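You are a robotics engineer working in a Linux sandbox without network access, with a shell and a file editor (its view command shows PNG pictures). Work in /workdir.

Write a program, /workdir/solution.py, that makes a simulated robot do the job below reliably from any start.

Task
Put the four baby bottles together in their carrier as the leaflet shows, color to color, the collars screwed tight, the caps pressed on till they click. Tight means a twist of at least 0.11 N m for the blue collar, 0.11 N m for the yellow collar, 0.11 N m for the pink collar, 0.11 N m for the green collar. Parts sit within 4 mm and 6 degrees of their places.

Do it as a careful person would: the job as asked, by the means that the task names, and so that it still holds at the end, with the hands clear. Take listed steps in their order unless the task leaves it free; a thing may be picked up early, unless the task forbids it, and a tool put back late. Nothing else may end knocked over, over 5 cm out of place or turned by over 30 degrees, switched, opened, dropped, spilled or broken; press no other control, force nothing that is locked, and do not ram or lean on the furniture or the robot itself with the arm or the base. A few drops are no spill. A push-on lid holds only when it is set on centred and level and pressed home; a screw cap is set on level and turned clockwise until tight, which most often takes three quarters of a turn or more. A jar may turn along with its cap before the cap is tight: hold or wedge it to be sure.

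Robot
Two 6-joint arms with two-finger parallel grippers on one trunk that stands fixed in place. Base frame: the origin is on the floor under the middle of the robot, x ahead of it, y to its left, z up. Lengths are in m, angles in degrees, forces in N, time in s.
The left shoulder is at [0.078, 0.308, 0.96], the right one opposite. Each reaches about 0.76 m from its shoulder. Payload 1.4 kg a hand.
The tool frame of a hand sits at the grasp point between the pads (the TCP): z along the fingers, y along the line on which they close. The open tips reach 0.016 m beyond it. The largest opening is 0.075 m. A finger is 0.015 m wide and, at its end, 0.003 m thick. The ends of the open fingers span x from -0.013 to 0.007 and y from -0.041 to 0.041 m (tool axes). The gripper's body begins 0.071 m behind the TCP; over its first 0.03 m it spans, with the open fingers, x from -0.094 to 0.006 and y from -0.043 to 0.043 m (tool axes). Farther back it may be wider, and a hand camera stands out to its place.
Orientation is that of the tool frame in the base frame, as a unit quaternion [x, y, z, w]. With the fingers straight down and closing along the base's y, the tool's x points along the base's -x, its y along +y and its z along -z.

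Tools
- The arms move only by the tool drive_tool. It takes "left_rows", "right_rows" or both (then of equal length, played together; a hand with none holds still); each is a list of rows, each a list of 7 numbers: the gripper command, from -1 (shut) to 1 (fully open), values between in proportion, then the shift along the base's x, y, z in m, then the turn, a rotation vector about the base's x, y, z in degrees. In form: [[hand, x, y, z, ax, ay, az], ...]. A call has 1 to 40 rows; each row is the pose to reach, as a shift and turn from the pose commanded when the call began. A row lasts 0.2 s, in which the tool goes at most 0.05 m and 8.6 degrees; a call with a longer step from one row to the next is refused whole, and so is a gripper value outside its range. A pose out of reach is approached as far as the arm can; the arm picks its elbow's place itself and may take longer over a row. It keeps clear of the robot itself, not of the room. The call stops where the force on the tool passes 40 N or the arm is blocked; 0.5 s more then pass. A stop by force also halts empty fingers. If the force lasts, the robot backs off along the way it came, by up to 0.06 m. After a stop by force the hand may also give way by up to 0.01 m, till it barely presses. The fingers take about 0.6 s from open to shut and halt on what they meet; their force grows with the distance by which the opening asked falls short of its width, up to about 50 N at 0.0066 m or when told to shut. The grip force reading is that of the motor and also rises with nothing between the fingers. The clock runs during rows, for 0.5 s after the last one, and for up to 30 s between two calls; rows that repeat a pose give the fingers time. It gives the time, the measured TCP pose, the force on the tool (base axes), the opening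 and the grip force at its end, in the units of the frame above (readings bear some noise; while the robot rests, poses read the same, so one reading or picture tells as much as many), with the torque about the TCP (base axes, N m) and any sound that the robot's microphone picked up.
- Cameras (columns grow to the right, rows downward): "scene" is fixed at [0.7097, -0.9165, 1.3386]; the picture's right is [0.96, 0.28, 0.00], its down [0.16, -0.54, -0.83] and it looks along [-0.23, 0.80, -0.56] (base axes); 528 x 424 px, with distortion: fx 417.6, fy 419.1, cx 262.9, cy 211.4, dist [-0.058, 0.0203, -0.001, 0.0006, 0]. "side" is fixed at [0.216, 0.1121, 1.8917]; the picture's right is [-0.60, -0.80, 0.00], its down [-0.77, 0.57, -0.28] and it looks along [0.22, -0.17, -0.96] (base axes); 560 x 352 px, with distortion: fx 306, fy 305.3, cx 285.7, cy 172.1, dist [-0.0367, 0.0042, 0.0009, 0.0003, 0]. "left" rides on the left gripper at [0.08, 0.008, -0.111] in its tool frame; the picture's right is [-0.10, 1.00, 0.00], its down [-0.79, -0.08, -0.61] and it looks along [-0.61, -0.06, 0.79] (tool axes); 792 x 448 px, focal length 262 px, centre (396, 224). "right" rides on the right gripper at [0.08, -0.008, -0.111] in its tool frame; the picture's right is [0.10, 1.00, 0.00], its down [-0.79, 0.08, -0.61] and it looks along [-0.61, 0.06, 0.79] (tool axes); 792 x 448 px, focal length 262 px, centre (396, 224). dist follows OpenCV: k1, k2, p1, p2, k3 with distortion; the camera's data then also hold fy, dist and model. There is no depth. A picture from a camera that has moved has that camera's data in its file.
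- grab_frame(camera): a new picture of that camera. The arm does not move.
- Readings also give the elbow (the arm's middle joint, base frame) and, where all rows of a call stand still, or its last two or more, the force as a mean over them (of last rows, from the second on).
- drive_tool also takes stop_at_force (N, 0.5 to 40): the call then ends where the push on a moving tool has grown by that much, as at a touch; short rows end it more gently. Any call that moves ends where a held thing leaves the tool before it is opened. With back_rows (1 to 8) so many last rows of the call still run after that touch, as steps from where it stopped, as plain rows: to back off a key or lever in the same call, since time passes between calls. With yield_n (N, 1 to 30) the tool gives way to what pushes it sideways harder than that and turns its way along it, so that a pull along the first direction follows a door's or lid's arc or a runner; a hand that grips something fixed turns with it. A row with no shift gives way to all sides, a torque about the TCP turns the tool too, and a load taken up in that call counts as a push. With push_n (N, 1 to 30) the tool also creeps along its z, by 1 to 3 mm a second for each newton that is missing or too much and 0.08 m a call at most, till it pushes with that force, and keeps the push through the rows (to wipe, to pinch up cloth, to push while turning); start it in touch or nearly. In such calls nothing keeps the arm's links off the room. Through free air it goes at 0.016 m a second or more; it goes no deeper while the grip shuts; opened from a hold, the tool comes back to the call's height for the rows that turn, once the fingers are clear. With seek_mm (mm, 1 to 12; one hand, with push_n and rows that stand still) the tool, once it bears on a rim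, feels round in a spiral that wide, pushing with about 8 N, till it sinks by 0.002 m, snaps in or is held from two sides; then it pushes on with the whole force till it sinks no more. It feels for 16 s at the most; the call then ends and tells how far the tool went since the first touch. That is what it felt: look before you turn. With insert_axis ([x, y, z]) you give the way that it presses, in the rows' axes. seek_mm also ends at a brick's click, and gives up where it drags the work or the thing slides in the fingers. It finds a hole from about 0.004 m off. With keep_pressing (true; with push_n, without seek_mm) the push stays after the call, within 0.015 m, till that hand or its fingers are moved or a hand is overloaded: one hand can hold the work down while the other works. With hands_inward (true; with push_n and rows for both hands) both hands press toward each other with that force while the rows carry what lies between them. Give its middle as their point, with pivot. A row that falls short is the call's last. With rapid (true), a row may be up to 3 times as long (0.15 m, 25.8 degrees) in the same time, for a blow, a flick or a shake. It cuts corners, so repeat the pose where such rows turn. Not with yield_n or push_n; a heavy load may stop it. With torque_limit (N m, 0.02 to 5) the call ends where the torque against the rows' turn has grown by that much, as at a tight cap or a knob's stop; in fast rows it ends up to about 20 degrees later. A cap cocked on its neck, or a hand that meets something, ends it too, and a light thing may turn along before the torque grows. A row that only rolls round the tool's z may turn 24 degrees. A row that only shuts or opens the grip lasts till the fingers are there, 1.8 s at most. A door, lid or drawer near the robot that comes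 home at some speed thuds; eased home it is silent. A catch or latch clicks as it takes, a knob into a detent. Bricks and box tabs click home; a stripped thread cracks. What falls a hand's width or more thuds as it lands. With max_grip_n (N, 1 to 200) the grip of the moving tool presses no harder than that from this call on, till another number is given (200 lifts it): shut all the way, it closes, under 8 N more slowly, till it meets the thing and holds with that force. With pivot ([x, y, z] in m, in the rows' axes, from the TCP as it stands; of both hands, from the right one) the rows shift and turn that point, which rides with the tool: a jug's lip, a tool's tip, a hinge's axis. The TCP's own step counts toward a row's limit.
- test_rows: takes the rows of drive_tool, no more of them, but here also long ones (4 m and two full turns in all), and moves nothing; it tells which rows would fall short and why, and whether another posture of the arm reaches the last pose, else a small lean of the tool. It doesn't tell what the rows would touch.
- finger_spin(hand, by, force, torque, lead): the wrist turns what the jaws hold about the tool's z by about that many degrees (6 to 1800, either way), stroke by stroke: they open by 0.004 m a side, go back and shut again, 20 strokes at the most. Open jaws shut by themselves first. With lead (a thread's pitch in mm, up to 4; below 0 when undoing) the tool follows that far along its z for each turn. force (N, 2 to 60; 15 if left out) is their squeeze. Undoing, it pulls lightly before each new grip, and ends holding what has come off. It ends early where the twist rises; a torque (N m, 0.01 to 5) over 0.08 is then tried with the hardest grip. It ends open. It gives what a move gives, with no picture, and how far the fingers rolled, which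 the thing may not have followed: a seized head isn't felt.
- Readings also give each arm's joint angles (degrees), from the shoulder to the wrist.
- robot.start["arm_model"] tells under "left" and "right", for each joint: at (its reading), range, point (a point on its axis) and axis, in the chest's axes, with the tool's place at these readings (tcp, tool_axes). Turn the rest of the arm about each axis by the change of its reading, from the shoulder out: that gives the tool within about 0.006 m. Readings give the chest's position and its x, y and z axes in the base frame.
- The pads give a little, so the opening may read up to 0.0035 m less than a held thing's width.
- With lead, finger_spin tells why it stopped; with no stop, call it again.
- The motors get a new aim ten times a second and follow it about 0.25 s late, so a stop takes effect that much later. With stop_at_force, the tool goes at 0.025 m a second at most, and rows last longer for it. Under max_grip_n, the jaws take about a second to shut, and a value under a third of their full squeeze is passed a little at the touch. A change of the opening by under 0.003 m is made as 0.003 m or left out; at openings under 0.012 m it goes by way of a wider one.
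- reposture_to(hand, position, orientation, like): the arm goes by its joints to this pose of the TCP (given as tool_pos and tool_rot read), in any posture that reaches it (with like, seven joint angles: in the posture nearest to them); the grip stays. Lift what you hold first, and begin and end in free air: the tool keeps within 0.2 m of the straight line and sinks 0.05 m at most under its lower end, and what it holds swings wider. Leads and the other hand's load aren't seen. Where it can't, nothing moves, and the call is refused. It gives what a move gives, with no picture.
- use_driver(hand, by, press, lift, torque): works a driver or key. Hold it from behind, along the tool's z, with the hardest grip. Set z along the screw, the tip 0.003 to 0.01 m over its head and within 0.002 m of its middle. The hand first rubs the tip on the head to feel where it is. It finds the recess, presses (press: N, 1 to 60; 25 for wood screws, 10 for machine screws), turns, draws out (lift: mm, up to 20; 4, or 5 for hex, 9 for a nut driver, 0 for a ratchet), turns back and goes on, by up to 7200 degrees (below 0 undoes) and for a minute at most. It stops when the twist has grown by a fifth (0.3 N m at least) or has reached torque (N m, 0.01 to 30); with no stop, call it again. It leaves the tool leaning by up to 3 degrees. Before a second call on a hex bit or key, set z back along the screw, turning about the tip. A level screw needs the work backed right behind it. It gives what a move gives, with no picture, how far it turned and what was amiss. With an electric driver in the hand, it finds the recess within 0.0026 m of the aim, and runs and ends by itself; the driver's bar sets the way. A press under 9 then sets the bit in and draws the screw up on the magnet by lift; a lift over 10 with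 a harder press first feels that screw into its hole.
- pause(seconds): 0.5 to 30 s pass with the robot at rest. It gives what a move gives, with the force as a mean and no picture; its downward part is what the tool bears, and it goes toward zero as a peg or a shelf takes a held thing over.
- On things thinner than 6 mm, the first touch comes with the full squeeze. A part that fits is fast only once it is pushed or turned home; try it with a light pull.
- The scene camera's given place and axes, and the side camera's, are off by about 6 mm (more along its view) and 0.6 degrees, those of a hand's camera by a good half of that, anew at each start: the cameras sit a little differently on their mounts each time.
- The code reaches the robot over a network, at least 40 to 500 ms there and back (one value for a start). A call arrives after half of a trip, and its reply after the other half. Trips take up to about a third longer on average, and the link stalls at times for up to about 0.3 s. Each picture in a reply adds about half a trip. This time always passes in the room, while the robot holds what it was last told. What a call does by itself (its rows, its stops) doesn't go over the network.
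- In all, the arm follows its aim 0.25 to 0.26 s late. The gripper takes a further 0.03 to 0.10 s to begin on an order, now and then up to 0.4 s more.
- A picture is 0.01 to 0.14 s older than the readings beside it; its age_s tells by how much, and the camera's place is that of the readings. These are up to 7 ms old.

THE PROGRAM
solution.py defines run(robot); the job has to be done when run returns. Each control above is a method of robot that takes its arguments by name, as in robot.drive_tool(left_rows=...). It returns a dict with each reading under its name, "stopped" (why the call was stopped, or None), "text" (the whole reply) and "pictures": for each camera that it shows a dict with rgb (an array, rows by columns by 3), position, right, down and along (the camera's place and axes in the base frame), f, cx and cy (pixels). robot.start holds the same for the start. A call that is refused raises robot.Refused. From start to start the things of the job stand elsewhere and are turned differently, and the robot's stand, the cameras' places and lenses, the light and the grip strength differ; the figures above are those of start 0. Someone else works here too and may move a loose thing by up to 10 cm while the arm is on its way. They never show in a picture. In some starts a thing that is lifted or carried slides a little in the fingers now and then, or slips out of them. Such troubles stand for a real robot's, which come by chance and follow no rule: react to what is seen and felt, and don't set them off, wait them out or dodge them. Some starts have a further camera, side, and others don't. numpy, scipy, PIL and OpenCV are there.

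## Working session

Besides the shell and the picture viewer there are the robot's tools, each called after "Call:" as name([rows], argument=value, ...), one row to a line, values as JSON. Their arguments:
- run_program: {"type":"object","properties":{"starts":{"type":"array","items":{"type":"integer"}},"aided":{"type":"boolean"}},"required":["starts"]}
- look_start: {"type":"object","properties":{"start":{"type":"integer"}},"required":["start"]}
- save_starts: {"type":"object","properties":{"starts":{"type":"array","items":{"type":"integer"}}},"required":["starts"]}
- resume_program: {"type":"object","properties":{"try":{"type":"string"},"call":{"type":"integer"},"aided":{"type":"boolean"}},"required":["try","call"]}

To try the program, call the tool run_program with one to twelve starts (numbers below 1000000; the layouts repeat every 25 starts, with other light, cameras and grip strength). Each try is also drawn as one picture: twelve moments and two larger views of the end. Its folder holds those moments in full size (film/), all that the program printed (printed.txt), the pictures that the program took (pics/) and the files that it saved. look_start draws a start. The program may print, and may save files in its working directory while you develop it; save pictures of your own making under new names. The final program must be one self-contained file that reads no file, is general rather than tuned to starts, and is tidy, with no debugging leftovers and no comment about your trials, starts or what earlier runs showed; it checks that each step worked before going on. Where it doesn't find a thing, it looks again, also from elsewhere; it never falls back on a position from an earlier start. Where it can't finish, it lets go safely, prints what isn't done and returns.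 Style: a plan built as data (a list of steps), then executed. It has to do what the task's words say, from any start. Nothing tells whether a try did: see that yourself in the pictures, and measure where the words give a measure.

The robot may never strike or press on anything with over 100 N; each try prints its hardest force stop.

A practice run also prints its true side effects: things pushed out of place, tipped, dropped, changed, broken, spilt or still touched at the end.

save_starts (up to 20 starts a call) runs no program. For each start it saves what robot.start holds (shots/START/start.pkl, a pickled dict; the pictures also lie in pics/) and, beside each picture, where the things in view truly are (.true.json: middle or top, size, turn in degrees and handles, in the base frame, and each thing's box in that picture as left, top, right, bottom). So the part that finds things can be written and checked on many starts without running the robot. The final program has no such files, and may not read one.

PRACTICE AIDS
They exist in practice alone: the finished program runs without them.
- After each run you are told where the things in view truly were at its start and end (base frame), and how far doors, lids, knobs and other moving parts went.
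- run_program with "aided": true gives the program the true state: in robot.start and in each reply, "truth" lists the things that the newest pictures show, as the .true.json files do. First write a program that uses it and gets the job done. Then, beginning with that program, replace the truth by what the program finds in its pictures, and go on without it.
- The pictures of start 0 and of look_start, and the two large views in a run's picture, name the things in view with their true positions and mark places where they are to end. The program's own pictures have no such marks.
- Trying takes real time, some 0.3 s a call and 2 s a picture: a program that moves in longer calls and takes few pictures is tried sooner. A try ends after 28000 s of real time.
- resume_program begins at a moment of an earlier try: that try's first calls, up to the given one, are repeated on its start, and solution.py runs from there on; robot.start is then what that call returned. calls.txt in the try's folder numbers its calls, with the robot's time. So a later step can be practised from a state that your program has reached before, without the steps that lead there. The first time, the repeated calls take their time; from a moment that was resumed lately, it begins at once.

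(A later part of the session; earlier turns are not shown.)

```bash
cd /workdir; cat src/a_base.py src/b_arm.py
```

```text
"""Assemble four baby bottles in their carrier with two arms and their hand cameras."""

from collections import Counter
from contextlib import suppress
from dataclasses import dataclass, field, replace
from functools import cache
from itertools import combinations, groupby, islice, product
from operator import attrgetter, itemgetter

import cv2
import numpy as np
from scipy.cluster.hierarchy import DisjointSet
from scipy.linalg import block_diag
from scipy.ndimage import gaussian_filter
from scipy.spatial import ConvexHull, KDTree
from scipy.spatial.transform import Rotation

cv2.setNumThreads(1)

MM = 0.001
DEG = np.pi / 180
UP = np.array([0.0, 0.0, 1.0])


class Failed(Exception):
    """A step did not work, and things may not be where they were."""


class Hindered(Failed):
    """A step cannot be done as planned; nothing was disturbed."""


class Cramped(Hindered):
    """No plan for a step leaves as much room as was asked for."""


# ---------------------------------------------------------------- poses (4 x 4, batched)

def unit(v):
    v = np.asarray(v, float)
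    return v / np.maximum(np.linalg.norm(v, axis=-1, keepdims=True), 1e-12)


def shift(x=0.0, y=0.0, z=0.0):
    x, y, z = np.broadcast_arrays(x, y, z)
    pose = np.tile(np.eye(4), x.shape + (1, 1))
    pose[..., 0, 3], pose[..., 1, 3], pose[..., 2, 3] = x, y, z
    return pose


def turn(axis, angle):
    """Rotation about the coordinate axis 0, 1 or 2."""
    angle = np.asarray(angle, float)
    pose = np.tile(np.eye(4), angle.shape + (1, 1))
    i, j = (axis + 1) % 3, (axis + 2) % 3
    pose[..., i, i] = pose[..., j, j] = np.cos(angle)
    pose[..., j, i] = np.sin(angle)
    pose[..., i, j] = -np.sin(angle)
    return pose


def pose_of(position, rotvec=(0.0, 0.0, 0.0)):
    pose = np.eye(4)
    pose[:3, :3] = Rotation.from_rotvec(rotvec).as_matrix()
    pose[:3, 3] = position
    return pose


def invert(pose):
    out = np.array(pose)
    out[..., :3, :3] = np.swapaxes(pose[..., :3, :3], -1, -2)
    out[..., :3, 3] = -np.einsum("...ij,...j->...i", out[..., :3, :3], pose[..., :3, 3])
    return out


def apply(pose, points):
    return points @ np.swapaxes(pose[..., :3, :3], -1, -2) + (
        pose[:3, 3] if pose.ndim == 2 else pose[..., None, :3, 3])


def rotvec_of(matrix):
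    return Rotation.from_matrix(matrix[..., :3, :3]).as_rotvec()


def rigid(pose):
    """The pose, rid of the rounding errors that products of poses gather."""
    return pose_of(pose[:3, 3], rotvec_of(pose))


def nudged(pose, move=(0.0, 0.0, 0.0), rotvec=(0.0, 0.0, 0.0)):
    """The pose shifted, and turned about its own origin, in base axes."""
    out = pose.copy()
    out[:3, :3] = Rotation.from_rotvec(rotvec).as_matrix() @ pose[:3, :3]
    out[:3, 3] += move
    return out


def angle_between(a, b):
    return float(np.arccos(np.clip(unit(a) @ unit(b), -1, 1)))


def skew(v):
    return np.cross(np.eye(3), v[..., None, :])


def tool_pose(position, yaw, pitch=0.0, roll=0.0):
    """Fingers down, then leaning by pitch toward the heading yaw, then rolled (degrees)."""
    return shift(*position) @ turn(2, yaw * DEG) @ turn(1, np.pi - pitch * DEG) @ turn(2, roll * DEG)


# ---------------------------------------------------------------- arm kinematics

JOINT_AXES = (2, 1, 1, 1, 0, 2)
LINKS = np.array([[0.02, 0, 0], [0, 0, 0.264], [-0.06, 0, 0.245], [0, 0, 0.074], [0, 0, 0],
                  [0.044, 0, 0.1663]])
JOINT_LOW = np.array([-148, -88, 2, -88, -88, -118]) * DEG
JOINT_HIGH = np.array([148, 118, 175, 88, 88, 118]) * DEG
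LEAST_BEND = 20 * DEG
JOINT_STIFFNESS = np.array([80, 80, 80, 10, 10, 10])
LINK_MASS = (0.0, 1.2, 1.0, 0.45, 0.35, 0.7)
JOINT_FLEX = np.array([0, 0.053, 0.118, 0.278, 0.68, 0.1]) * DEG
JOINT_PLAY = np.array([0, 0.195, 0, 0.062, 0.025, 0.054]) * DEG
JOINT_LASH = np.array([0.116, 0.047, 0.066, 0.056, 0.05, 0.03]) * DEG


def chain(root, q):
    """Frames of the six joints and of the tool, shape (..., 7, 4, 4)."""
    pose, frames = root, []
    for j, axis in enumerate(JOINT_AXES):
        pose = pose @ turn(axis, q[..., j])
        frames.append(pose)
        pose = pose @ shift(*LINKS[j])
    return np.stack(frames + [pose], axis=-3)


def forward(root, q):
    return chain(root, q)[..., 6, :, :]


def joint_lines(root, q):
    """Points and directions of the joint axes."""
    frames = chain(root, q)
    axes = np.stack([frames[..., j, :3, axis] for j, axis in enumerate(JOINT_AXES)], axis=-2)
    return frames[..., :6, :3, 3], axes


def inverse(root, pose):
    """Joint angles for tool poses, and how far they stay inside their ranges (< 0: no solution)."""
    pose = invert(root) @ pose
    wrist = pose[..., :3, 3] - pose[..., :3, :3] @ LINKS[5]
    q0 = np.arctan2(wrist[..., 1], wrist[..., 0])
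    rest = turn(2, -q0) @ pose
    pitch = (np.arctan2(rest[..., 0, 2], rest[..., 2, 2]) + np.pi / 4) % (2 * np.pi) - np.pi / 4
    out = np.hypot(wrist[..., 0], wrist[..., 1]) - LINKS[0, 0] - LINKS[3, 2] * np.sin(pitch)
    up = wrist[..., 2] - LINKS[3, 2] * np.cos(pitch)
    upper, lower = np.linalg.norm(LINKS[1]), np.linalg.norm(LINKS[2])
    cosine = (out ** 2 + up ** 2 - upper ** 2 - lower ** 2) / (2 * upper * lower)
    bend = np.arccos(np.clip(cosine, -1, 1))
    q1 = np.arctan2(out, up) - np.arctan2(lower * np.sin(bend), upper + lower * np.cos(bend))
    q2 = bend + np.arctan2(-LINKS[2, 0], LINKS[2, 2])
    q = np.stack([q0, q1, q2, pitch - q1 - q2, np.arcsin(np.clip(-rest[..., 1, 2], -1, 1)),
                  np.arctan2(rest[..., 1, 0], rest[..., 1, 1])], axis=-1)
    room = np.minimum(q - JOINT_LOW, JOINT_HIGH - q).min(-1)
    return q, np.minimum(room, (bend - LEAST_BEND) / 2.5 + np.minimum(1 - cosine, 0))


def gravity_sag(root, q):
    """How far the joints give under the arm's own weight, unseen by the motors."""
    frames = chain(root, q)
    points, axes = joint_lines(root, q)
    middles = (frames[..., :6, :3, 3] + frames[..., 1:, :3, 3]) / 2
    torque = np.zeros(q.shape)
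    for link, mass in enumerate(LINK_MASS):
        moment = np.cross(middles[..., link:link + 1, :] - points, -9.81 * mass * UP)
        torque += (moment * axes).sum(-1) * (np.arange(6) <= link)
    return JOINT_FLEX * torque + JOINT_PLAY * np.tanh(torque / 0.03)


# ---------------------------------------------------------------- one arm with its camera

FULL_OPEN = 0.075
CAMERA_PLACE = np.array([0.08045, 0.0079, -0.11075])
FOOT_LEAN = -0.83 * DEG
FRICTION_LAG = np.array([0.28, 0.65, 0.6, 0.38, 0.36, 0.38]) * DEG


@dataclass
class View:
    """A hand camera's picture, with the joint angles (less their offsets) and the camera's pose."""
    arm: "Arm"
    rgb: np.ndarray
    focal: float
    centre: np.ndarray
    angles: np.ndarray
    opening: float
    pose: np.ndarray = None
    cache: dict = field(default_factory=dict)

    def project(self, points):
        local = apply(invert(self.pose), points)
        return local[..., :2] / np.maximum(local[..., 2:], 1e-3) * self.focal + self.centre

    def rays(self, pixels):
        flat = (pixels - self.centre) / self.focal
        return unit(np.concatenate([flat, np.ones_like(flat[..., :1])], -1) @ self.pose[:3, :3].T)

    @property
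    def eye(self):
        return self.pose[:3, 3]

    @property
    def tool(self):
        return self.pose @ invert(self.arm.mount)


def grip_for(opening):
    return 2 * opening / FULL_OPEN - 1


def camera_pose(picture):
    axes = np.array([picture["right"], picture["down"], picture["along"]]).T
    return pose_of(picture["position"], rotvec_of(axes))


class Arm:
    """Moves an arm through true joint angles, making up for offsets, sag and friction."""

    def __init__(self, robot, name):
        self.robot, self.name = robot, name
        self.side = 1 if name == "left" else -1
        model = robot.start["arm_model"][name]
        chest = np.round(robot.start["chest position"], 3)
        self.nominal_root = pose_of(chest + [*model["point"][0][:2], model["point"][1][2]])
        self.middle = np.array([0.42, 0.3 * self.side, 0.85])
        reading = inverse(self.nominal_root, tool_pose(self.middle, 0))[0]
        self.middle_angles = reading + gravity_sag(self.nominal_root, reading)
        self.grip, self.heard, self.shunned, self.astray = 1.0, "", [], False
        self.load = self.hold = self.width = None
        self.note(robot.start)
        self.command = self.reading.copy()
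        tool = pose_of(robot.start[name + "_tool_pos"], rotvec_of(np.array(model["tool_axes"]).T))
        camera = camera_pose(robot.start["pictures"][name])
        self.nominal_mount = invert(tool) @ camera
        self.nominal_mount[:3, 3] = CAMERA_PLACE * [1, self.side, 1]
        self.camera_slip = (tool @ self.nominal_mount)[:3, 3] - camera[:3, 3]
        self.set_errors(np.zeros(18))
        self.lag = np.stack([np.zeros(6), FRICTION_LAG], 1)
        self.lag_spread = np.tile(np.diag([0.3 * DEG, 0.12 * DEG]) ** 2, (6, 1, 1))

    def set_errors(self, errors):
        """Joint offsets, shift and turn of the camera, shift and turn of the arm's foot.

        In the middle of the workspace the tool's position reads right but for the foot's shift."""
        self.offset = errors[:6].copy()
        self.mount = self.nominal_mount @ pose_of(errors[6:9], errors[9:12])
        root = nudged(self.nominal_root, rotvec=errors[15:] + [0, FOOT_LEAN, 0])
        miss = self.middle - forward(root, self.middle_angles + self.offset)[:3, 3]
        self.root = nudged(root, miss + errors[12:15])

    def note(self, reply):
        """Take over the readings of a reply."""
        angles = np.delete(reply[self.name + "_joint angles"], 2) - np.array([0, 0, 0, 0, 90, 0])
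        coarse = angles * DEG * [-self.side, 1, 1, 1, -self.side, -self.side]
        pose = forward(self.nominal_root, coarse)
        pose[:3, 3] = reply[self.name + "_tool_pos"]
        fine = inverse(self.nominal_root, pose)[0]
        self.reading = fine if np.abs(fine - coarse).max() < 0.3 * DEG else coarse
        self.opening = reply[self.name + "_gripper_width"]
        self.force = np.array(reply[self.name + "_ft_force"])
        self.moment = np.array(reply[self.name + "_moment"])
        self.reply = reply

    @property
    def q(self):
        """The true joint angles."""
        return (self.reading + self.offset + gravity_sag(self.root, self.reading)
                - JOINT_LASH * self.friction_state())

    @property
    def pose(self):
        return forward(self.root, self.q)

    @property
    def clicked(self):
        return "snap" in self.heard or "click" in self.heard

    @property
    def parked(self):
        return self.solve(tool_pose((0.25, 0.42 * self.side, 0.98), 15 * self.side))[0]

    def solve(self, pose):
        """True joint angles for tool poses, and the room that they and their readings leave."""
        q, room = inverse(self.root, pose)
        reading = q - self.offset
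        limits = np.minimum(reading - JOINT_LOW, JOINT_HIGH - reading).min(-1) - 1.5 * DEG
        return q, np.min([room, limits, inverse(self.nominal_root, pose)[1]], 0)

    def camera_at(self, angles):
        return forward(self.root, angles + self.offset) @ self.mount

    def look(self):
        picture = self.robot.grab_frame(camera=self.name)["pictures"][self.name]
        tool = nudged(camera_pose(picture), self.camera_slip) @ invert(self.nominal_mount)
        reading = inverse(self.nominal_root, tool)[0]
        if np.abs(reading - self.reading).max() < 3 * DEG:
            self.reading = reading
        centre = np.array([picture["cx"], picture["cy"]]) - 0.5
        return View(self, np.asarray(picture["rgb"]), picture["f"], centre, self.q - self.offset,
                    self.opening, self.pose @ self.mount)

    def send(self, commands, grips=None, **options):
        """Play commanded joint angles as rows."""
        grips = np.broadcast_to(self.grip if grips is None else grips, len(commands))
        commands = np.clip(commands, JOINT_LOW + 0.8 * DEG, JOINT_HIGH - 0.8 * DEG)
        poses = forward(self.nominal_root, commands)
        first = 0
        while first < len(poses):
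            base = forward(self.nominal_root, self.command)
            part = poses[first:first + 40]
            turns = rotvec_of(part @ invert(base))
            wide = np.flatnonzero(np.linalg.norm(turns, axis=1) > 165 * DEG)
            count = wide[0] if len(wide) else len(part)
            rows = np.c_[grips[first:first + count], part[:count, :3, 3] - base[:3, 3],
                         turns[:count] / DEG]
            try:
                self.note(self.robot.drive_tool(**{self.name + "_rows": rows.tolist()}, **options))
            except self.robot.Refused as refusal:
                raise Hindered(f"a move was refused: {refusal}") from refusal
            first += count
            self.command, self.grip = np.array(commands[first - 1]), float(rows[-1, 0])
            sound = self.reply.get("heard") or ""
            self.heard += sound
            if self.reply["stopped"] or "out of reach" in self.reply["text"]:
                self.command, self.astray = self.reading + self.lag[:, 0], True
                raise Failed(self.reply["stopped"]) if self.reply["stopped"] else Hindered("a move fell short")
            if "thud" in sound:
                raise Failed("something fell")

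    def resync(self):
        """Give the command outright: rows are relative to it, and a broken-off move leaves it in doubt."""
        pose = forward(self.nominal_root, self.command)
        with suppress(self.robot.Refused):
            self.note(self.robot.reposture_to(
                hand=self.name, position=pose[:3, 3].tolist(), like=list(self.reply[self.name + "_joint angles"]),
                orientation=Rotation.from_matrix(pose[:3, :3]).as_quat().tolist()))
            self.astray = False

    def open_to(self, opening):
        """Take the strain off the arm and set the fingers."""
        eased = self.reading + self.lag[:, 0]
        rows = self.spaced([eased, eased])
        self.send(rows + [eased], [self.grip] * len(rows) + [grip_for(opening)])

    def shut(self, force):
        self.send([self.command] * 3, -1, max_grip_n=force)

    def friction_state(self):
        """Where each command lies in its joint's dead band, from -1 to 1."""
        return np.clip((self.command - self.reading - self.lag[:, 0]) / self.lag[:, 1], -1, 1)

    def paced(self, path, speed):
        """Sample a joint path row by row, easing in and out."""
        path = np.asarray(path)
        fine = np.concatenate([np.linspace(a, b, 12, endpoint=False)
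                               for a, b in zip(path[:-1], path[1:])] + [path[-1:]])
        poses = forward(self.root, fine)
        metres = np.linalg.norm(np.diff(poses[:, :3, 3], axis=0), axis=1)
        radians = np.linalg.norm(rotvec_of(poses[1:] @ invert(poses[:-1])), axis=1)
        joints = np.abs(np.diff(fine, axis=0)).max(1)
        rows = np.max([metres / 0.04, radians / (6.8 * DEG), joints / (11 * DEG)], 0) / speed
        ways = unit(np.diff(fine, axis=0))
        bends = np.linalg.norm(np.diff(ways, axis=0), axis=1) * np.minimum(12 * np.minimum(rows[1:], rows[:-1]), 1)
        rows += 0.6 * min(speed, 1) * (np.r_[bends, 0] + np.r_[0, bends])
        along = np.r_[0, np.cumsum(rows + 1e-9)]
        count = int(np.ceil(along[-1] + 1.0))
        weights = np.minimum(1, 0.4 * np.minimum(np.arange(count) + 1.5, count - np.arange(count)))
        while along[-1] > weights.sum():
            weights = np.insert(weights, len(weights) // 2, 1.0)
        marks = np.cumsum(weights) / weights.sum() * along[-1]
        return np.stack([np.interp(marks, along, fine[:, j]) for j in range(6)], 1)

    def follow(self, path, speed=1.0, opening=None, learn=True):
        """Go through true joint angles; each command leads its joint by the friction's lag."""
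        wanted = self.paced([self.q, *path], speed)
        wanted = wanted - self.offset - gravity_sag(self.root, wanted)
        state, commands = self.friction_state(), []
        before = self.reading - JOINT_LASH * state
        run = np.zeros(6)
        for angles in wanted:
            step = angles - before
            state = np.clip(state + step / (0.08 * DEG), -1, 1)
            run = np.where(run * step >= 0, run + step, step)
            commands.append(angles + self.lag[:, 0] + (self.lag[:, 1] + JOINT_LASH) * state)
            before = angles
        rows = self.spaced(commands + commands[-1:])
        late = np.arange(len(rows)) >= min(3, len(rows) - 4)
        self.send(rows, np.where(late, self.grip if opening is None else grip_for(opening), self.grip))
        if learn:
            self.learn_lag(np.where(np.abs(run) > 0.4 * DEG, state, 0), np.abs(wanted[-1] - wanted[0]).max())

    def give(self, q, forces):
        """How far the commands must lie beyond the soft joints for the tool to push with forces (base axes)."""
        points, axes = joint_lines(self.root, q)
        levers = forward(self.root, q)[:, None, :3, 3] - points
        return (np.cross(axes, levers) * np.reshape(forces, (-1, 1, 3))).sum(-1) * (1 / JOINT_STIFFNESS + JOINT_FLEX)

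    def bear(self, poses, forces):
        """Go through poses in contact, one a row, pushing with forces."""
        q = self.solve(poses)[0]
        state, leads, give = np.zeros(6), [], self.give(q, forces)
        for step in np.diff(q, axis=0, prepend=q[:1]):
            state = np.clip(state + step / (0.08 * DEG), -1, 1)
            leads.append(self.lag[:, 0] + self.lag[:, 1] * state)
        try:
            self.send(self.spaced(q - self.offset - gravity_sag(self.root, q) + leads + give))
        except Hindered:
            self.command = self.command + self.astray * self.give(self.q[None], -self.force)[0]
            raise

    def spaced(self, commands):
        """Split steps that are too long for one row."""
        out, before = [], self.command
        for command in commands:
            a, b = forward(self.root, np.array([before, command]))
            parts = max(np.linalg.norm(b[:3, 3] - a[:3, 3]) / 0.049,
                        np.linalg.norm(rotvec_of(b @ invert(a))) / (8.4 * DEG))
            parts = 1 if parts <= 1 else int(np.ceil(parts * 1.2))
            out += list(np.linspace(before, command, parts + 1)[1:])
            before = command
        return out

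    def learn_lag(self, direction, travel):
        """Kalman update of each joint's bias and friction from where it came to rest."""
        seen = self.command - self.reading
        for j in range(6):
            self.lag_spread[j] += np.diag([0.12 * DEG, 0.04 * DEG]) ** 2 * min(2, 0.15 + 3 * travel)
            h = np.array([1.0, direction[j]])
            miss = seen[j] - self.lag[j] @ h
            if abs(direction[j]) == 1 and abs(miss) < 2.5 * DEG:
                gain = self.lag_spread[j] @ h / (h @ self.lag_spread[j] @ h + (0.06 * DEG) ** 2)
                self.lag[j] += gain * miss
                self.lag_spread[j] -= np.outer(gain, h @ self.lag_spread[j])
        self.lag[:, 1] = np.clip(self.lag[:, 1], 0.4 * FRICTION_LAG, 2.2 * FRICTION_LAG)

    def line(self, goal, start=None):
        """Joint path of a straight move of the tool."""
        start = self.pose if start is None else start
        move, spin = goal[:3, 3] - start[:3, 3], rotvec_of(goal @ invert(start))
        count = int(max(np.linalg.norm(move) / 0.015, np.linalg.norm(spin) / (5 * DEG))) + 1
        poses = np.array([nudged(start, move * t, spin * t) for t in np.arange(1, count + 1) / count])
        path, room = self.solve(poses)
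        if room.min() < -1.5 * DEG:
            raise Hindered("a straight move leaves the arm's reach")
        return list(path)

    def slide(self, goal, speed=0.5, **options):
        self.follow(self.line(goal), speed, **options)

    def settle(self, goal, tolerance=0.7 * MM, tries=4, onward=None):
        """Come to rest on a pose: joints that are off take a short run-up to break their friction."""
        target = self.solve(goal)[0]
        points, axes = joint_lines(self.root, target)
        levers = np.linalg.norm(np.cross(axes, goal[:3, 3] - points), axis=1) + 0.03
        heading = np.zeros(6) if onward is None else self.solve(onward)[0] - target
        for _ in range(tries):
            miss = target - self.q
            error = (goal[:3, 3] - self.pose[:3, 3]) * [1, 1, 0.5]
            if np.linalg.norm(error) < tolerance and np.abs(miss).max() < 0.6 * DEG:
                break
            off = np.abs(miss) * levers > 0.35 * tolerance
            way = np.sign(np.where(np.abs(heading) > 0.3 * DEG, heading, miss))
            run_up = np.where(off & (miss * way < 0.6 * DEG), target - way * 0.6 * DEG, self.q)
            final = np.where(off, target, self.q)
            self.rows_through([run_up, (run_up + 3 * final) / 4, final], np.where(off, way, 0))
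        return goal[:3, 3] - self.pose[:3, 3]

    def rows_through(self, path, way):
        """One row for each set of angles; the joints with a way end moving that way."""
        wanted = np.array(path) - self.offset - gravity_sag(self.root, np.array(path))
        first = np.where(np.abs(wanted[0] - self.reading) > 0.02 * DEG,
                         np.sign(wanted[0] - self.reading), way)
        commands = [np.where(way == 0, self.command, angles + self.lag[:, 0] + self.lag[:, 1] * lead)
                    for angles, lead in zip(wanted, [first] + [way] * len(path))]
        self.send(self.spaced(commands[:1] + commands + commands[-1:]))
        self.learn_lag(way, 0.0)
```

```bash
cd /workdir; cat src/d_shapes.py; cat t51.py; python t51.py nipple 29 | head -120
```

```text
# ---------------------------------------------------------------- solid shapes

class Lathe:
    """A body of revolution about z. Its section runs from the bottom over the outside to the top,
    as rows of radius, height (mm) and whether that ring shows as an edge."""

    CELL = 0.5 * MM
    RIM = 0.065

    def __init__(self, section):
        section = np.array(section, float)
        self.corners, self.shows = section[:, :2] * MM, section[:, 2] > 0
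        self.radius, self.height = self.corners.max(0)
        self.middle = np.array([0, 0, self.height / 2])
        self.reach = np.hypot(self.radius, self.height / 2)
        steps = np.roll(self.corners, -1, 0) - self.corners
        self.normals = unit(steps[:, ::-1] * [1, -1])
        counts = np.ceil(np.linalg.norm(steps, axis=1) / (3 * MM)).astype(int)
        counts[(self.corners[:, 0] == 0) & (steps[:, 0] == 0)] = 0
        self.face = np.repeat(np.arange(len(steps)), counts)
        share = np.concatenate([(np.arange(n) + 0.5) / max(n, 1) for n in counts])
        self.skin = self.corners[self.face] + share[:, None] * steps[self.face]
        grid = np.stack(np.meshgrid(np.arange(0, self.radius + self.RIM, self.CELL),
                                    np.arange(-self.RIM, self.height + self.RIM, self.CELL),
                                    indexing="ij"), -1)
        offsets, steps = grid[:, :, None] - self.corners[counts > 0], steps[counts > 0]
        along = np.clip((offsets * steps).sum(-1) / (steps ** 2).sum(-1), 0, 1)
        self.field = np.linalg.norm(offsets - along[..., None] * steps, axis=-1).min(-1)
        inside = np.zeros(self.field.shape, np.uint8)
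        polygon = (self.corners + [0, self.RIM])[:, ::-1] / self.CELL
        cv2.fillPoly(inside, [np.round(16 * polygon).astype(np.int32)], 1, shift=4)
        self.field[inside > 0] *= -1

    def distance(self, points):
        i = np.hypot(points[..., 0], points[..., 1]) / self.CELL + 0.5
        j = (points[..., 2] + self.RIM) / self.CELL + 0.5
        rows, columns = self.field.shape
        return self.field[np.minimum(i, rows - 1).astype(int), np.clip(j, 0, columns - 1).astype(int)]

    @staticmethod
    def spun(section, angle):
        """Points of the section, turned about the axis."""
        return np.stack(np.broadcast_arrays(section[..., 0] * np.cos(angle),
                                            section[..., 0] * np.sin(angle), section[..., 1]), -1)

    @cache
    def surface(self, spacing):
        """Points spread over the surface, and their normals."""
        points, normals = [], []
        for k in range(0, len(self.skin), max(1, round(spacing / (3 * MM)))):
            angles = np.linspace(0, 2 * np.pi, int(6.3 * self.skin[k, 0] / spacing) + 2, endpoint=False) + k
            points.append(self.spun(self.skin[k], angles))
            normals.append(self.spun(self.normals[self.face[k]], angles))
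        return np.concatenate(points), np.concatenate(normals)

    def contour(self, eye):
        """Points and directions of the edges and outlines that face an eye."""
        angle = np.linspace(0, 2 * np.pi, 40, endpoint=False)[:, None]
        rings = self.spun(self.corners, angle)
        facing = [((eye - rings) * self.spun(normals, angle)).sum(-1) > 0
                  for normals in (self.normals, np.roll(self.normals, 1, 0))]
        shown = (facing[0] != facing[1]) | (facing[0] & self.shows)
        shown &= (self.corners[:, 0] > 10 * MM) | (np.arange(40)[:, None] % 2 == 0)
        rings = rings[shown & (self.corners[:, 0] > 0)]
        points, directions = [rings], [unit(np.cross(UP, rings))]
        normals = self.normals[self.face]
        cosine = ((self.skin - [0, eye[2]]) * normals).sum(1) / (
            normals[:, 0] * np.hypot(eye[0], eye[1]) + 1e-12)
        limb = np.abs(cosine) < 1
        for side in (-1, 1):
            angle = np.arctan2(eye[1], eye[0]) + side * np.arccos(cosine[limb])
            points.append(self.spun(self.skin[limb], angle))
            directions.append(self.spun(normals[limb, ::-1] * [-1, 1], angle))
        return np.concatenate(points), np.concatenate(directions)


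class Tray:
    """A rectangular plate (mm) with a row of like bodies standing on it."""

    def __init__(self, size, body=None, places=()):
        self.half = np.array(size) * MM / 2
        self.body, self.places = body, np.reshape(places, (-1, 3)) * MM
        self.middle = self.half * UP
        self.reach = np.linalg.norm(self.half)
        corners = np.array([[-1, -1, 2], [1, -1, 2], [1, 1, 2], [-1, 1, 2]]) * self.half
        steps = np.roll(corners, -1, 0) - corners
        counts = (np.linalg.norm(steps, axis=1) / (6 * MM)).astype(int)
        self.rim = np.concatenate([corner + step * (np.arange(n)[:, None] + 0.5) / n
                                   for corner, step, n in zip(corners, steps, counts)])
        self.along = np.repeat(unit(steps), counts, 0)

    def distance(self, points):
        beyond = np.abs(points - self.middle) - self.half
        out = np.linalg.norm(np.maximum(beyond, 0), axis=-1) + np.minimum(beyond.max(-1), 0)
        for place in self.places:
            out = np.minimum(out, self.body.distance(points - place))
        return out

    @cache
    def surface(self, spacing):
        x, y = (np.linspace(-h, h, int(2 * h / spacing) + 2) for h in self.half[:2] - 2 * MM)
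        top = np.stack(np.meshgrid(x, y, 2 * self.half[2]), -1).reshape(-1, 3)
        points, normals = [top, self.rim], [np.tile(UP, (len(top), 1)), np.cross(self.along, UP)]
        for place in self.places:
            more = self.body.surface(min(spacing, 7 * MM))
            points.append(more[0] + place)
            normals.append(more[1])
        return np.concatenate(points), np.concatenate(normals)

    def contour(self, eye):
        near = ((eye - self.rim) * np.cross(self.along, UP)).sum(1) > 0
        points, directions = [self.rim, self.rim[near] * [1, 1, 0]], [self.along, self.along[near]]
        for place in self.places:
            more = self.body.contour(eye - place)
            points.append(more[0] + place)
            directions.append(more[1])
        return np.concatenate(points), np.concatenate(directions)


WELL = Lathe([(27.5, 0, 0), (31.7, 0, 0), (31.7, 17, 1), (31.7, 27, 1), (31.5, 30, 1), (28.5, 30, 1), (27.5, 27, 0)])
SHAPES = {
    "bottle": Lathe([(0, 0, 0), (24.3, 0, 0), (25.9, 1.4, 1), (26.4, 67.6, 1), (26.4, 86.2, 1), (25.7, 90.3, 0),
                     (23.3, 96.4, 0), (18.7, 103.1, 0), (18.5, 117.7, 1), (16.2, 117.7, 1), (16.1, 20, 0), (0, 20, 0)]),
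    "tube": Lathe([(0, 0, 0), (3.8, 0, 1), (3.8, 68.3, 0), (8.8, 79.7, 0), (14.3, 91.7, 0), (14.2, 99.2, 0),
                   (18, 99.3, 1), (18.1, 101.6, 1), (9.8, 101.6, 0), (9.8, 111.8, 1), (8, 114, 1), (0, 114, 0)]),
    "nipple": Lathe([(0, 0, 0), (17.8, 0, 1), (18.1, 2.5, 1), (13.9, 2.6, 1), (14.05, 10.2, 0), (12.7, 17.2, 0),
                     (8.45, 23.5, 0), (5.4, 28.4, 0), (5.4, 37.6, 0), (3.5, 41, 0), (0, 42, 0)]),
    "collar": Lathe([(19.4, 0, 1), (24.25, 0, 1), (24.25, 12.2, 0), (21.3, 13.1, 0), (21.6, 17.1, 0), (21.1, 18.8, 1),
                     (14.2, 18.8, 1), (14.2, 17, 0), (19.4, 17, 0)]),
    "cap": Lathe([(21.8, 0, 1), (23.55, 0, 1), (22.75, 20, 0), (21.15, 40, 0), (19.1, 45.4, 0), (17.6, 47.6, 1),
                  (0, 50, 0), (0, 44, 0), (16.8, 42, 0)]),
    "well": WELL,
    "carrier": Tray((330, 90, 6), WELL, [(x, 0, 6) for x in (-123, -41, 41, 123)]),
    "board": Tray((320, 240, 9)),
    "leaflet": Tray((420, 300, 2)),
    "peg": Lathe([(0, 0, 0), (9, 0, 0), (9, 45, 1), (4.5, 45, 1), (4.5, 2, 0), (0, 2, 0)]),
}
PEG_PLACES = shift(np.array([-113, -38, 38, 113]) * MM, -74 * MM, 9 * MM)
PARTS = ("bottle", "tube", "nipple", "collar", "cap")


@dataclass(eq=False)
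class Thing:
    """A part or a piece of the workplace, with its pose (origin at the middle of its foot)."""
    kind: str
    colour: str
    pose: np.ndarray = None
    worth: float = 0.0
    clicked: bool = False

    @property
    def shape(self):
        return SHAPES[self.kind]

    @property
    def middle(self):
        return apply(self.pose, self.shape.middle)

    @property
    def tilt(self):
        return angle_between(self.pose[:3, 2], UP)

    def __str__(self):
        return f"{self.colour} {self.kind}"


# ---------------------------------------------------------------- the hand (tool axes)

def block(*levels):
    """Corners of a convex block, from levels of z, x from, x to, y from and y to (mm)."""
    return MM * np.array([(x, y, level[0]) for level in levels for x in level[1:3] for y in level[3:]])


FINGER = (block((16.5, -5.5, 6.3, 0, 2.5), (-12, -30, 6.3, 0, 8)),
          block((-12, -30, 6.3, 0, 8), (-38, -54, 6.3, 0, 19)),
          block((-38, -54, 6.3, 0, 19), (-52, -88, 6.3, 0, 24), (-70, -88, 6.3, 0, 24)))
PALM = (block((-62, -94, 6.3, -38, 38), (-88, -94, 6.3, -44, 44)),
        block((-88, -96, -14, -30, 30), (-195, -74, -14, -30, 30)))
LENS = (block((-106, 70, 101, -19, 19), (-136, 70, 101, -19, 19)),
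        block((-119, -14, 70, -12, 12), (-127, -14, 70, -12, 12)))
BLOCK_PLANES = [np.unique(ConvexHull(corners).equations.round(6), axis=0) for corners in FINGER + PALM]


def hand_hides(view, points, margin=2 * MM):
    """Whether the hand lies between its own camera and the points."""
    eye, ends = view.arm.mount[:3, 3], apply(invert(view.tool), points)
    hidden = np.zeros(len(points), bool)
    for k, planes in enumerate(BLOCK_PLANES):
        for side in (-1, 1) if k < len(FINGER) else (1,):
            normals = planes[:, :3] * [1, side, 1]
            room = margin - planes[:, 3] + planes[:, 1] * view.opening / 2 * (k < len(FINGER))
            room, rate = room - normals @ eye, (ends - eye) @ normals.T + 1e-12
            enter = np.where(rate < 0, room / rate, 0).max(1)
            hidden |= enter < np.where(rate > 0, room / rate, 1).min(1).clip(max=1)
    return hidden


def own_hand_mask(view, margin):
    """The pixels that the camera's own hand covers, and so many more around them."""
    mask = np.zeros(view.rgb.shape[:2], np.uint8)
    fingers = [(corners + [0, view.opening / 2, 0]) * [1, side, 1] for corners in FINGER for side in (-1, 1)]
    for corners in fingers + list(PALM):
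        pixels = view.project(apply(view.tool, corners)).clip(-5000, 5000)
        cv2.fillConvexPoly(mask, cv2.convexHull(np.round(pixels).astype(np.int32)), 1)
    return cv2.dilate(mask, np.ones((2 * margin + 1, 2 * margin + 1), np.uint8))
import re,glob,sys
kind=sys.argv[1]
for run in sorted(glob.glob('runs/0'+sys.argv[2]+'_start*')):
    L=open(run+'/detail.txt').read().split('\n')
    for i,l in enumerate(L):
        if ' take ' in l and kind in l:
            o=re.sub(r'\s+',' ',re.sub(r'lane.*|take \w+ \w+|t\d+ ','',l))
            for m in L[i+1:i+7]:
                if 'take' in m or 'lay' in m or 'CLEAR' in m: break
                if 'shut' in m: o+=' '+re.search(r'shut \S+ \S+',m)[0]
                if 'slid' in m: o+=' '+re.sub(r'\s+',' ',re.search(r'miss\[.*?\]',m)[0])
                if 'sight' in m: o+=' '+re.sub(r'\s+',' ',(re.search(r'T\[.*',m) or [''])[0])
                if 'hold' in m and '!!' not in m: o+=' hold '+re.sub(r'\s+',' ',re.search(r's0.\d+',m)[0]+re.search(r' d\[.*?a\S+',m)[0])
                if '!!' in m: o+=' FAIL'
            print(run[5:8],run[-3:],o)
029 122 304 p104 right cost0.0 w28 lean0 at[ 367.3 -308.6 770. ] til T[ 1.7 0.6 -0.4] tilt 0/0 miss[-1.1 -0.7 -0.7] shut 34.7 f7.7 FAIL
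029 122 372 p133 right cost0.0 w28 lean0 at[ 424.2 -283.5 770. ] til T[ 0.6 0.4 -1.2] tilt 0/0 miss[-1.7 -0.1 -1.1] shut 26.9 f4.3 hold s0.53 d[ 1.1 -0.1 -2.7] a1.2
029 122 390 p138 right cost0.0 w28 lean0 at[ 370.2 -307.2 770. ] til T[ 1.1 -0. -0.3] tilt 0/0 miss[-1.3 -0.7 -1.1] shut 26.9 f6.6 hold s0.52 d[ 1.2 -0.1 -1.7] a0.6
029 122 408 p143 right cost0.1 w28 lean15 at[ 525.1 -515.9 761. ] til T[-0.7 0.4 0.1] tilt 0/0 miss[-2. -1. -0.9] shut 26.9 f6.2 hold s0.56 d[-0.5 -0. -0.9] a1.0
029 122 427 p148 right cost0.8 w28 lean52 at[ 636.6 -268.8 766.9] til T[ 0.8 -0.8 0.4] tilt 23/24 miss[-2.5 -0.1 -2.5] shut 15.0 f7.0 FAIL
029 122 494 p177 right cost4.8 w28 lean-60 at[ 543.2 -368.2 759.7] til T[-1. -0.6 -0.9] tilt 108/109 miss[0.2 1.4 4. ] shut 35.7 f5.2 FAIL
029 122 561 p206 right cost6.3 w28 lean-60 at[ 543.6 -369.2 759.7] til T[-0.8 0.1 -1.1] tilt 108/109 miss[ 0.5 -0.1 3.9] shut 26.9 f6.5 hold s0.64 d[-2. -0.3 1.1] a1.3
029 123 266 p81 right cost0.2 w28 lean23 at[ 292.2 -255.8 770. ] til T[ 0.7 1.2 -1.1] tilt 0/0 miss[-0.9 0.1 -2.4] shut 26.6 f7.4 hold s0.60 d[-0.9 0.2 0.4] a0.4
029 123 286 p86 right cost0.0 w28 lean0 at[ 350.1 -290.7 770. ] til T[ 0.7 0. -0.6] tilt 0/0 miss[-2.8 -0.6 -1.7] shut 25.8 f7.0 hold s0.60 d[0.3 0. 0.4] a0.9
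029 123 305 p91 right cost0.0 w28 lean7 at[ 493.9 -512.3 761. ] til T[-1.2 -0. 0. ] tilt 0/0 miss[ 0.8 -0.4 1.1] shut 26.6 f4.7 hold s0.53 d[ 1.4 -0.1 -0.7] a0.7
029 123 323 p96 right cost0.1 w28 lean0 at[ 514.1 -221.4 765.3] til T[-0.5 -0.3 0.7] tilt 15/16 miss[-2.4 -1.3 -3.3] shut 14.6 f7.3 FAIL
029 123 390 p125 right cost3.3 w28 lean98 at[ 462.5 -344.8 759.7] til T[-2.4 2. 0. ] tilt 110/109 miss[-3.6 -0.5 -2.1] shut 15.1 f6.3 FAIL
029 123 457 p154 right cost5.7 w28 lean98 at[ 457.7 -342. 759.7] til T[-1.2 1.5 0.1] tilt 110/109 miss[-2.1 1.2 -1.9] shut 15.4 f6.4 FAIL
029 123 524 p183 right cost7.2 w28 lean90 at[ 456.7 -339.4 759.7] til T[-1.8 1.8 -0.2] tilt 111/109 miss[0.8 2.8 1.4] shut 19.6 f7.4 FAIL
029 123 591 p212 right cost6.4 w28 lean82 at[ 392.3 -462.7 762.8] til T[-2.6 1.9 2.5] tilt 103/110 miss[-13.8 -1.5 26.2] shut 0.0 f24.5 FAIL
029 124 244 p77 right cost0.0 w28 lean0 at[ 338.2 -334.3 770. ] til T[-18.1 24.7 -0.1] tilt 0/0 FAIL
029 124 305 p106 right cost0.0 w28 lean0 at[ 418.4 -333.2 770. ] til T[-0.7 -0.6 -0.7] tilt 0/0 miss[-0.2 -2.1 0.4] shut 26.7 f8.3 hold s0.55 d[-1.2 0. -0. ] a1.2
029 124 324 p111 right cost0.0 w28 lean0 at[ 354.5 -360.4 770. ] til T[ 0.1 -0.7 -0.7] tilt 0/0 miss[-1.1 -0.9 -0.8] shut 34.8 f6.7 FAIL
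029 124 390 p140 right cost0.0 w28 lean0 at[ 354.8 -362. 770. ] til T[ 0.4 0.2 -0.5] tilt 0/0 miss[ 0.6 0.1 -0. ] shut 27.0 f6.2 hold s0.54 d[ 0.1 0.3 -0.3] a0.7
029 124 408 p145 right cost0.0 w28 lean7 at[ 498.9 -304.1 770. ] til T[ 0.3 -0.5 0. ] tilt 0/0 miss[0.2 0.5 0.4] shut 26.7 f4.4 hold s0.58 d[-0.3 0.2 0.7] a1.6
029 124 427 p151 right cost0.2 w28 lean30 at[ 602.6 -197. 761. ] til T[-0.9 -0.7 -0.2] tilt 0/0 miss[-0.8 0.3 0.4] shut 27.0 f5.4 hold s0.67 d[-2.1 -0. 2.3] a1.0
029 125 341 p111 right cost0.0 w28 lean0 at[ 449.4 -313. 770. ] til T[-1.9 -0.4 -0.5] tilt 0/0 miss[-0.4 0.1 0.1] shut 27.0 f6.2 hold s0.59 d[ 0. -0.1 -0.3] a0.6
029 125 360 p116 right cost0.0 w28 lean0 at[ 374.5 -288.4 770. ] til T[-0.4 -0.4 -0. ] tilt 0/0 miss[-0.5 0.1 0.3] shut 27.0 f5.2 hold s0.60 d[ 1. -0.1 -0.4] a0.6
029 125 378 p121 right cost0.0 w28 lean7 at[ 527.7 -256.8 770. ] til T[-3.1 0. -1.5] tilt 0/0 miss[-0.6 -0.2 -0.4] shut 27.0 f7.7 hold s0.63 d[-0.8 0. 0.6] a0.3
029 125 395 p126 right cost0.3 w28 lean38 at[ 642.3 -175.7 761. ] til T[-0. 0.4 -2.7] tilt 0/0 miss[ 1.3 -0.1 1.4] shut 26.7 f9.0 hold s0.56 d[1.4 0.1 1. ] a3.6
029 126 256 p80 right cost0.0 w28 lean0 at[ 359.6 -257.3 770. ] til T[ 1. 1.1 -0.2] tilt 0/0 miss[ 0.5 -2. 0.5] shut 26.8 f9.0 hold s0.53 d[ 2.2 -0.5 -2.3] a0.2
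029 126 274 p85 right cost0.0 w28 lean0 at[ 302.6 -276.4 770. ] til T[ 0.7 -0.2 -0.1] tilt 0/0 miss[-0.7 -2. -0.2] shut 26.4 f8.6 hold s0.55 d[ 0.3 -0.3 -0.8] a0.5
029 126 292 p90 right cost0.5 w28 lean45 at[ 588.7 -268. 767. ] til T[-2. -1.1 -1.8] tilt 25/26 miss[-0.1 -1.2 0.4] shut 20.8 f5.2 hold s0.51 d[-0.2 -0.5 3.7] a5.9
029 126 313 p96 right cost0.8 w28 lean-38 at[ 243.6 -257.1 766. ] til T[-2.5 2.2 1.5] tilt 28/21 FAIL
029 126 315 p97 right cost1.1 w28 lean-38 at[ 242.5 -254.8 766.2] til T[-3. 0.6 0.9] tilt 30/21 miss[-3. 0.3 -0. ] shut 15.4 f5.9 FAIL
029 126 381 p126 right cost1.0 w28 lean-30 at[ 243.8 -254.8 766. ] til T[0.9 0.8 0.5] tilt 20/21 miss[ 0.5 -0.5 0.2] shut 15.2 f7.0 FAIL
029 126 446 p155 right cost3.0 w28 lean82 at[ 335.7 -331.4 766.6] til T[-0.7 0.3 1.1] tilt 92/91 miss[ 0.7 -0.1 1. ] shut 15.4 f5.5 FAIL
029 126 511 p184 right cost3.9 w28 lean82 at[ 336.3 -331.8 766.7] til T[-1.9 0.4 1. ] tilt 92/91 miss[-0.9 -0.7 0.4] shut 20.4 f6.9 hold s0.34 d[-3. 2. 1.3] a3.4
029 126 585 p215 left cost1.5 w28 lean-60 at[428.5 -86.2 750.7] til T[-2.1 -0.8 -1.4] tilt 109/109 miss[-0.4 1.4 -1.7] shut 15.6 f5.9 FAIL
029 126 651 p244 left cost3.0 w28 lean-60 at[428.3 -90.4 750.7] til T[-1.9 -0.9 -1.3] tilt 108/109 miss[-0.1 -0.2 0.8] shut 15.6 f5.9 FAIL
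029 128 405 p146 right cost0.0 w28 lean0 at[ 433.7 -176. 770. ] til T[-0.8 0.1 -0.6] tilt 0/0 miss[-0.2 -1.9 -0.3] shut 26.9 f4.1 hold s0.56 d[-0.7 -0.3 -0.2] a0.7
029 128 424 p151 right cost0.1 w28 lean15 at[ 553.1 -183.9 770. ] til T[-0.6 -0.4 -0.5] tilt 0/0 miss[-1. -1.8 -2.8] shut 27.0 f6.0 hold s0.53 d[ 0. -0.2 0.4] a0.7
029 128 444 p156 right cost0.3 w28 lean38 at[ 502.5 -159.6 770. ] til T[-0.6 -0.3 -0. ] tilt 0/0 miss[-0.8 -2.1 0.8] shut 26.5 f7.1 hold s0.55 d[-0.3 -0.3 1.1] a2.3
029 128 463 p161 right cost0.8 w28 lean52 at[ 661.2 -155.7 770. ] til T[-1.7 -1. -1.4] tilt 0/0 miss[-1.7 -2.9 -2.8] shut 26.4 f5.3 hold s0.61 d[-0.1 -0.4 1. ] a2.4
029 130 257 p81 left cost0.1 w28 lean0 at[235.4 -81.7 770. ] til T[-0.4 -0.9 -0.4] tilt 0/0 miss[-0.1 0.4 -0.6] shut 26.9 f5.8 hold s0.49 d[ 0.1 0.3 -0.8] a0.3
029 130 274 p86 left cost0.0 w28 lean7 at[319.4 -86.2 770. ] til T[-0.5 -0.7 -0.4] tilt 0/0 miss[-1.1 2.3 -2.2] shut 26.5 f6.6 hold s0.56 d[-0.5 0.4 -0.4] a0.8
029 130 293 p91 left cost0.1 w28 lean23 at[ 393.5 -112.2 770. ] til T[-1.1 -0.7 -0.6] tilt 0/0 miss[0.5 0.4 1. ] shut 26.9 f5.9 hold s0.57 d[-1.5 0.2 0.1] a2.2
029 130 311 p96 right cost0.1 w28 lean23 at[520.8 -75.8 770. ] til T[-1.2 0.4 -0.2] tilt 0/0 miss[-0.9 0.3 0.3] shut 26.5 f7.8 hold s0.54 d[-1.9 0.3 0.2] a2.4
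029 131 240 p76 right cost0.1 w28 lean15 at[ 538. -305.5 770. ] til  FAIL
029 131 301 p105 right cost0.0 w28 lean0 at[ 343.1 -249.9 767.4] til T[-0.6 0.9 0.6] tilt 21/21 miss[-0.7 0.5 -0.6] shut 16.2 f9.5 FAIL
029 131 367 p134 right cost0.1 w28 lean0 at[ 344.4 -247.9 767.8] til T[-0.4 0.9 1. ] tilt 21/20 miss[ 0.3 -0. 0.2] shut 17.5 f6.1 FAIL
029 131 432 p163 right cost0.1 w28 lean23 at[ 594. -291.1 770. ] til T[-1.5 1.6 -1.6] tilt 0/0 miss[-0.6 1. -1.3] shut 26.5 f6.2 hold s0.56 d[-2.2 -0.2 2. ] a1.7
029 131 450 p168 right cost0.2 w28 lean23 at[ 345.6 -248.6 768. ] til T[1.3 1.8 0.3] tilt 21/21 miss[-1.2 -1.1 -0.5] shut 26.7 f10.4 hold s0.61 d[-1. -0.7 1.5] a2.2
029 131 467 p173 right cost0.8 w28 lean38 at[ 620.8 -502.5 766.1] til T[-1.8 0.3 -1.7] tilt 15/17 miss[-2. -0.3 -1.2] shut 26.5 f9.0 hold s0.61 d[-2.7 0.2 2.4] a4.7
029 131 485 p178 right cost0.9 w28 lean60 at[ 678.2 -244.8 769.9] til T[-4.5 -2.8 0.6] tilt 22/23 miss[-0.7 -1. 0.2] shut 34.8 f5.9 FAIL
029 131 551 p207 right cost1.0 w28 lean60 at[ 680.3 -246.4 769.1] til T[-4.6 0.1 -0.7] tilt 22/22 miss[-2.6 1.8 -3.4] shut 34.6 f6.6 FAIL
029 131 617 p236 right cost1.2 w28 lean60 at[ 681.9 -246.6 768.4] til T[-4.6 1.9 -1.5] tilt 20/21 miss[-0.4 -0.2 0. ] shut 21.6 f4.1 hold s0.72 d[-3.2 0.4 6.2] a3.7
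029 135 333 p112 left cost0.1 w28 lean15 at[ 306.9 -155. 770. ] til T[-2.3 -0.2 -0.4] tilt 0/0 miss[-0. 5.2 -4. ] shut 32.7 f7.2 hold s0.28 d[-1.6 0.1 0.6] a8.0 FAIL
029 135 406 p142 left cost0.1 w28 lean0 at[302.2 159.8 761. ] til T[-1.2 -0.8 -0.4] tilt 0/0 miss[-1.1 -0.2 0.7] shut 27.0 f6.6 hold s0.60 d[-0.1 0.4 -1. ] a0.3
029 135 426 p147 right cost0.1 w28 lean15 at[ 389.1 -114.4 770. ] til T[-1.4 0.2 -0.2] tilt 0/0 miss[-1.7 -0.7 -1.2] shut 27.0 f4.7 hold s0.56 d[-1. -0.2 0.2] a1.3
029 135 445 p152 right cost0.0 w28 lean0 at[ 487.7 -366.8 761. ] til T[-1.2 0.4 0.4] tilt 0/0 miss[-0.7 -0.1 -1.7] shut 35.3 f7.9 FAIL
029 135 511 p181 right cost0.8 w28 lean45 at[ 674.9 -171.8 761. ] til T[-2. 0.6 -1.6] tilt 0/0 miss[ 0.9 -3.2 1. ] shut 27.0 f5.6 hold s0.52 d[ 0. -0.2 0. ] a2.3
029 135 531 p186 right cost0.0 w28 lean0 at[ 488. -367. 761.] til T[-1.8 -0.2 0.4] tilt 0/0 miss[-1.4 0.4 -0.2] shut 35.0 f6.8 FAIL
029 135 597 p215 right cost0.0 w28 lean0 at[ 489.4 -369.7 761. ] til T[-1.6 -0.3 0.6] tilt 0/0 miss[ 0.5 -0.5 0.8] shut 27.0 f6.2 hold s0.53 d[-1.8 -0.1 1. ] a1.9
029 137 394 p138 left cost0.1 w28 lean15 at[ 317.7 -115.1 770. ] til T[-1.5 0.2 -0.1] tilt 0/0 miss[-1.5 0.8 0.4] shut 26.7 f7.0 hold s0.51 d[-0.8 0.4 -0.8] a0.3
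029 137 411 p143 left cost0.1 w28 lean23 at[530.1 23.2 761. ] til T[-1.4 -0.6 -0.2] tilt 0/0 miss[-0.2 0.4 1.4] shut 26.4 f8.2 hold s0.52 d[ 1.5 0.6 -2.1] a4.3
029 137 430 p148 right cost0.1 w28 lean15 at[ 463.6 -138.3 770. ] til T[-0.9 1.8 -0.5] tilt 0/0 miss[-0.1 -0.3 -0.7] shut 27.1 f6.3 hold s0.57 d[-1.2 0.1 0.5] a0.7
029 137 449 p153 right cost0.0 w28 lean7 at[ 384. -141.1 770. ] til T[ 1.2 0.9 -0.3] tilt 0/0 miss[-1.7 -0.9 -0.8] shut 26.7 f10.3 hold s0.55 d[ 0.4 -0.1 -0.1] a0.2
029 139 305 p105 right cost0.0 w28 lean0 at[ 308.5 -345. 770. ] til T[ 0.3 -0.6 -0.1] tilt 0/0 miss[0.1 0.2 0.6] shut 26.8 f6.8 hold s0.54 d[ 0.5 0. -1.8] a0.6
029 139 323 p110 right cost0.0 w28 lean0 at[ 377.4 -320.2 770. ] til T[0.3 0.1 0. ] tilt 0/0 miss[-0.7 0.9 -1.1] shut 26.8 f5.7 hold s0.57 d[ 2.3 -0.3 -2.4] a1.0
029 139 341 p115 right cost0.0 w28 lean0 at[ 243.6 -332.9 770. ] til T[ 0.8 -0.4 -0.1] tilt 0/0 miss[ 1. 0.2 -0. ] shut 26.5 f5.5 hold s0.55 d[ 0.1 0. -0.8] a0.2
029 139 361 p121 right cost0.4 w28 lean0 at[ 458.5 -278.7 765.8] til T[-1.8 0.8 -0.3] tilt 19/18 miss[-0.8 -0.3 -0.3] shut 15.1 f7.2 FAIL
029 139 426 p150 right cost0.5 w28 lean38 at[ 456.4 -280.3 765.9] til T[-0.7 0.3 -0.1] tilt 18/20 miss[-0. -0.4 -0. ] shut 15.6 f5.9 FAIL
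029 139 492 p179 right cost0.7 w28 lean45 at[ 451.8 -280.1 765.8] til T[0.5 0.1 0.1] tilt 19/20 miss[-1.1 1.4 -0.7] shut 15.3 f5.7 FAIL
029 139 558 p208 right cost0.8 w28 lean-30 at[ 449.9 -279.6 765.6] til T[-2. 0.9 0.1] tilt 17/20 miss[-1.4 0. -2. ] shut 15.6 f5.9 FAIL
029 139 624 p237 right cost1.0 w28 lean-15 at[ 450. -279.7 765.8] til T[-1.6 1.4 0.7] tilt 21/20 FAIL
029 139 626 p238 right cost0.9 w28 lean-30 at[ 450.4 -278.6 766.7] til T[-0.8 0.9 0.6] tilt 22/20 miss[-0.5 0.1 0.3] shut 16.1 f4.9 FAIL
029 144 258 p80 right cost0.1 w28 lean15 at[ 351.3 -354.7 770. ] til T[ 1.2 0.2 -0.1] tilt 0/0 miss[-2.3 -0.9 -0.4] shut 26.4 f5.8 hold s0.57 d[-0.5 0.3 1.6] a1.5
029 144 278 p85 right cost0.0 w28 lean0 at[ 420.5 -318.8 770. ] til T[ 1.4 0.2 -0.7] tilt 0/0 miss[-0. 0.4 1.3] shut 26.6 f7.5 hold s0.53 d[ 2.3 0. -2.9] a1.0
029 144 296 p90 left cost0.3 w28 lean30 at[366.7 320.4 772.1] til  FAIL
029 144 357 p119 right cost0.1 w28 lean15 at[ 538.7 -328.7 770. ] til T[-0.1 1.2 0.2] tilt 0/0 miss[-0.7 3.3 -0.9] shut 26.4 f6.0 hold s0.64 d[-1.7 0.2 0.1] a1.5
029 144 376 p124 right cost1.1 w28 lean45 at[ 701.9 -351.6 761. ] til T[2.6 0.1 0.7] tilt 0/0 miss[-1. 1.4 -3.1] shut 34.8 f6.3 FAIL
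029 144 443 p153 right cost2.2 w11 lean52 at[ 704.5 -351.8 761. ] til T[1.2 0.9 0.5] tilt 0/0 miss[-0.7 -0.9 -1. ] shut 11.4 f3.8 hold s0.51 d[-1. 0.3 -0.3] a2.1
```

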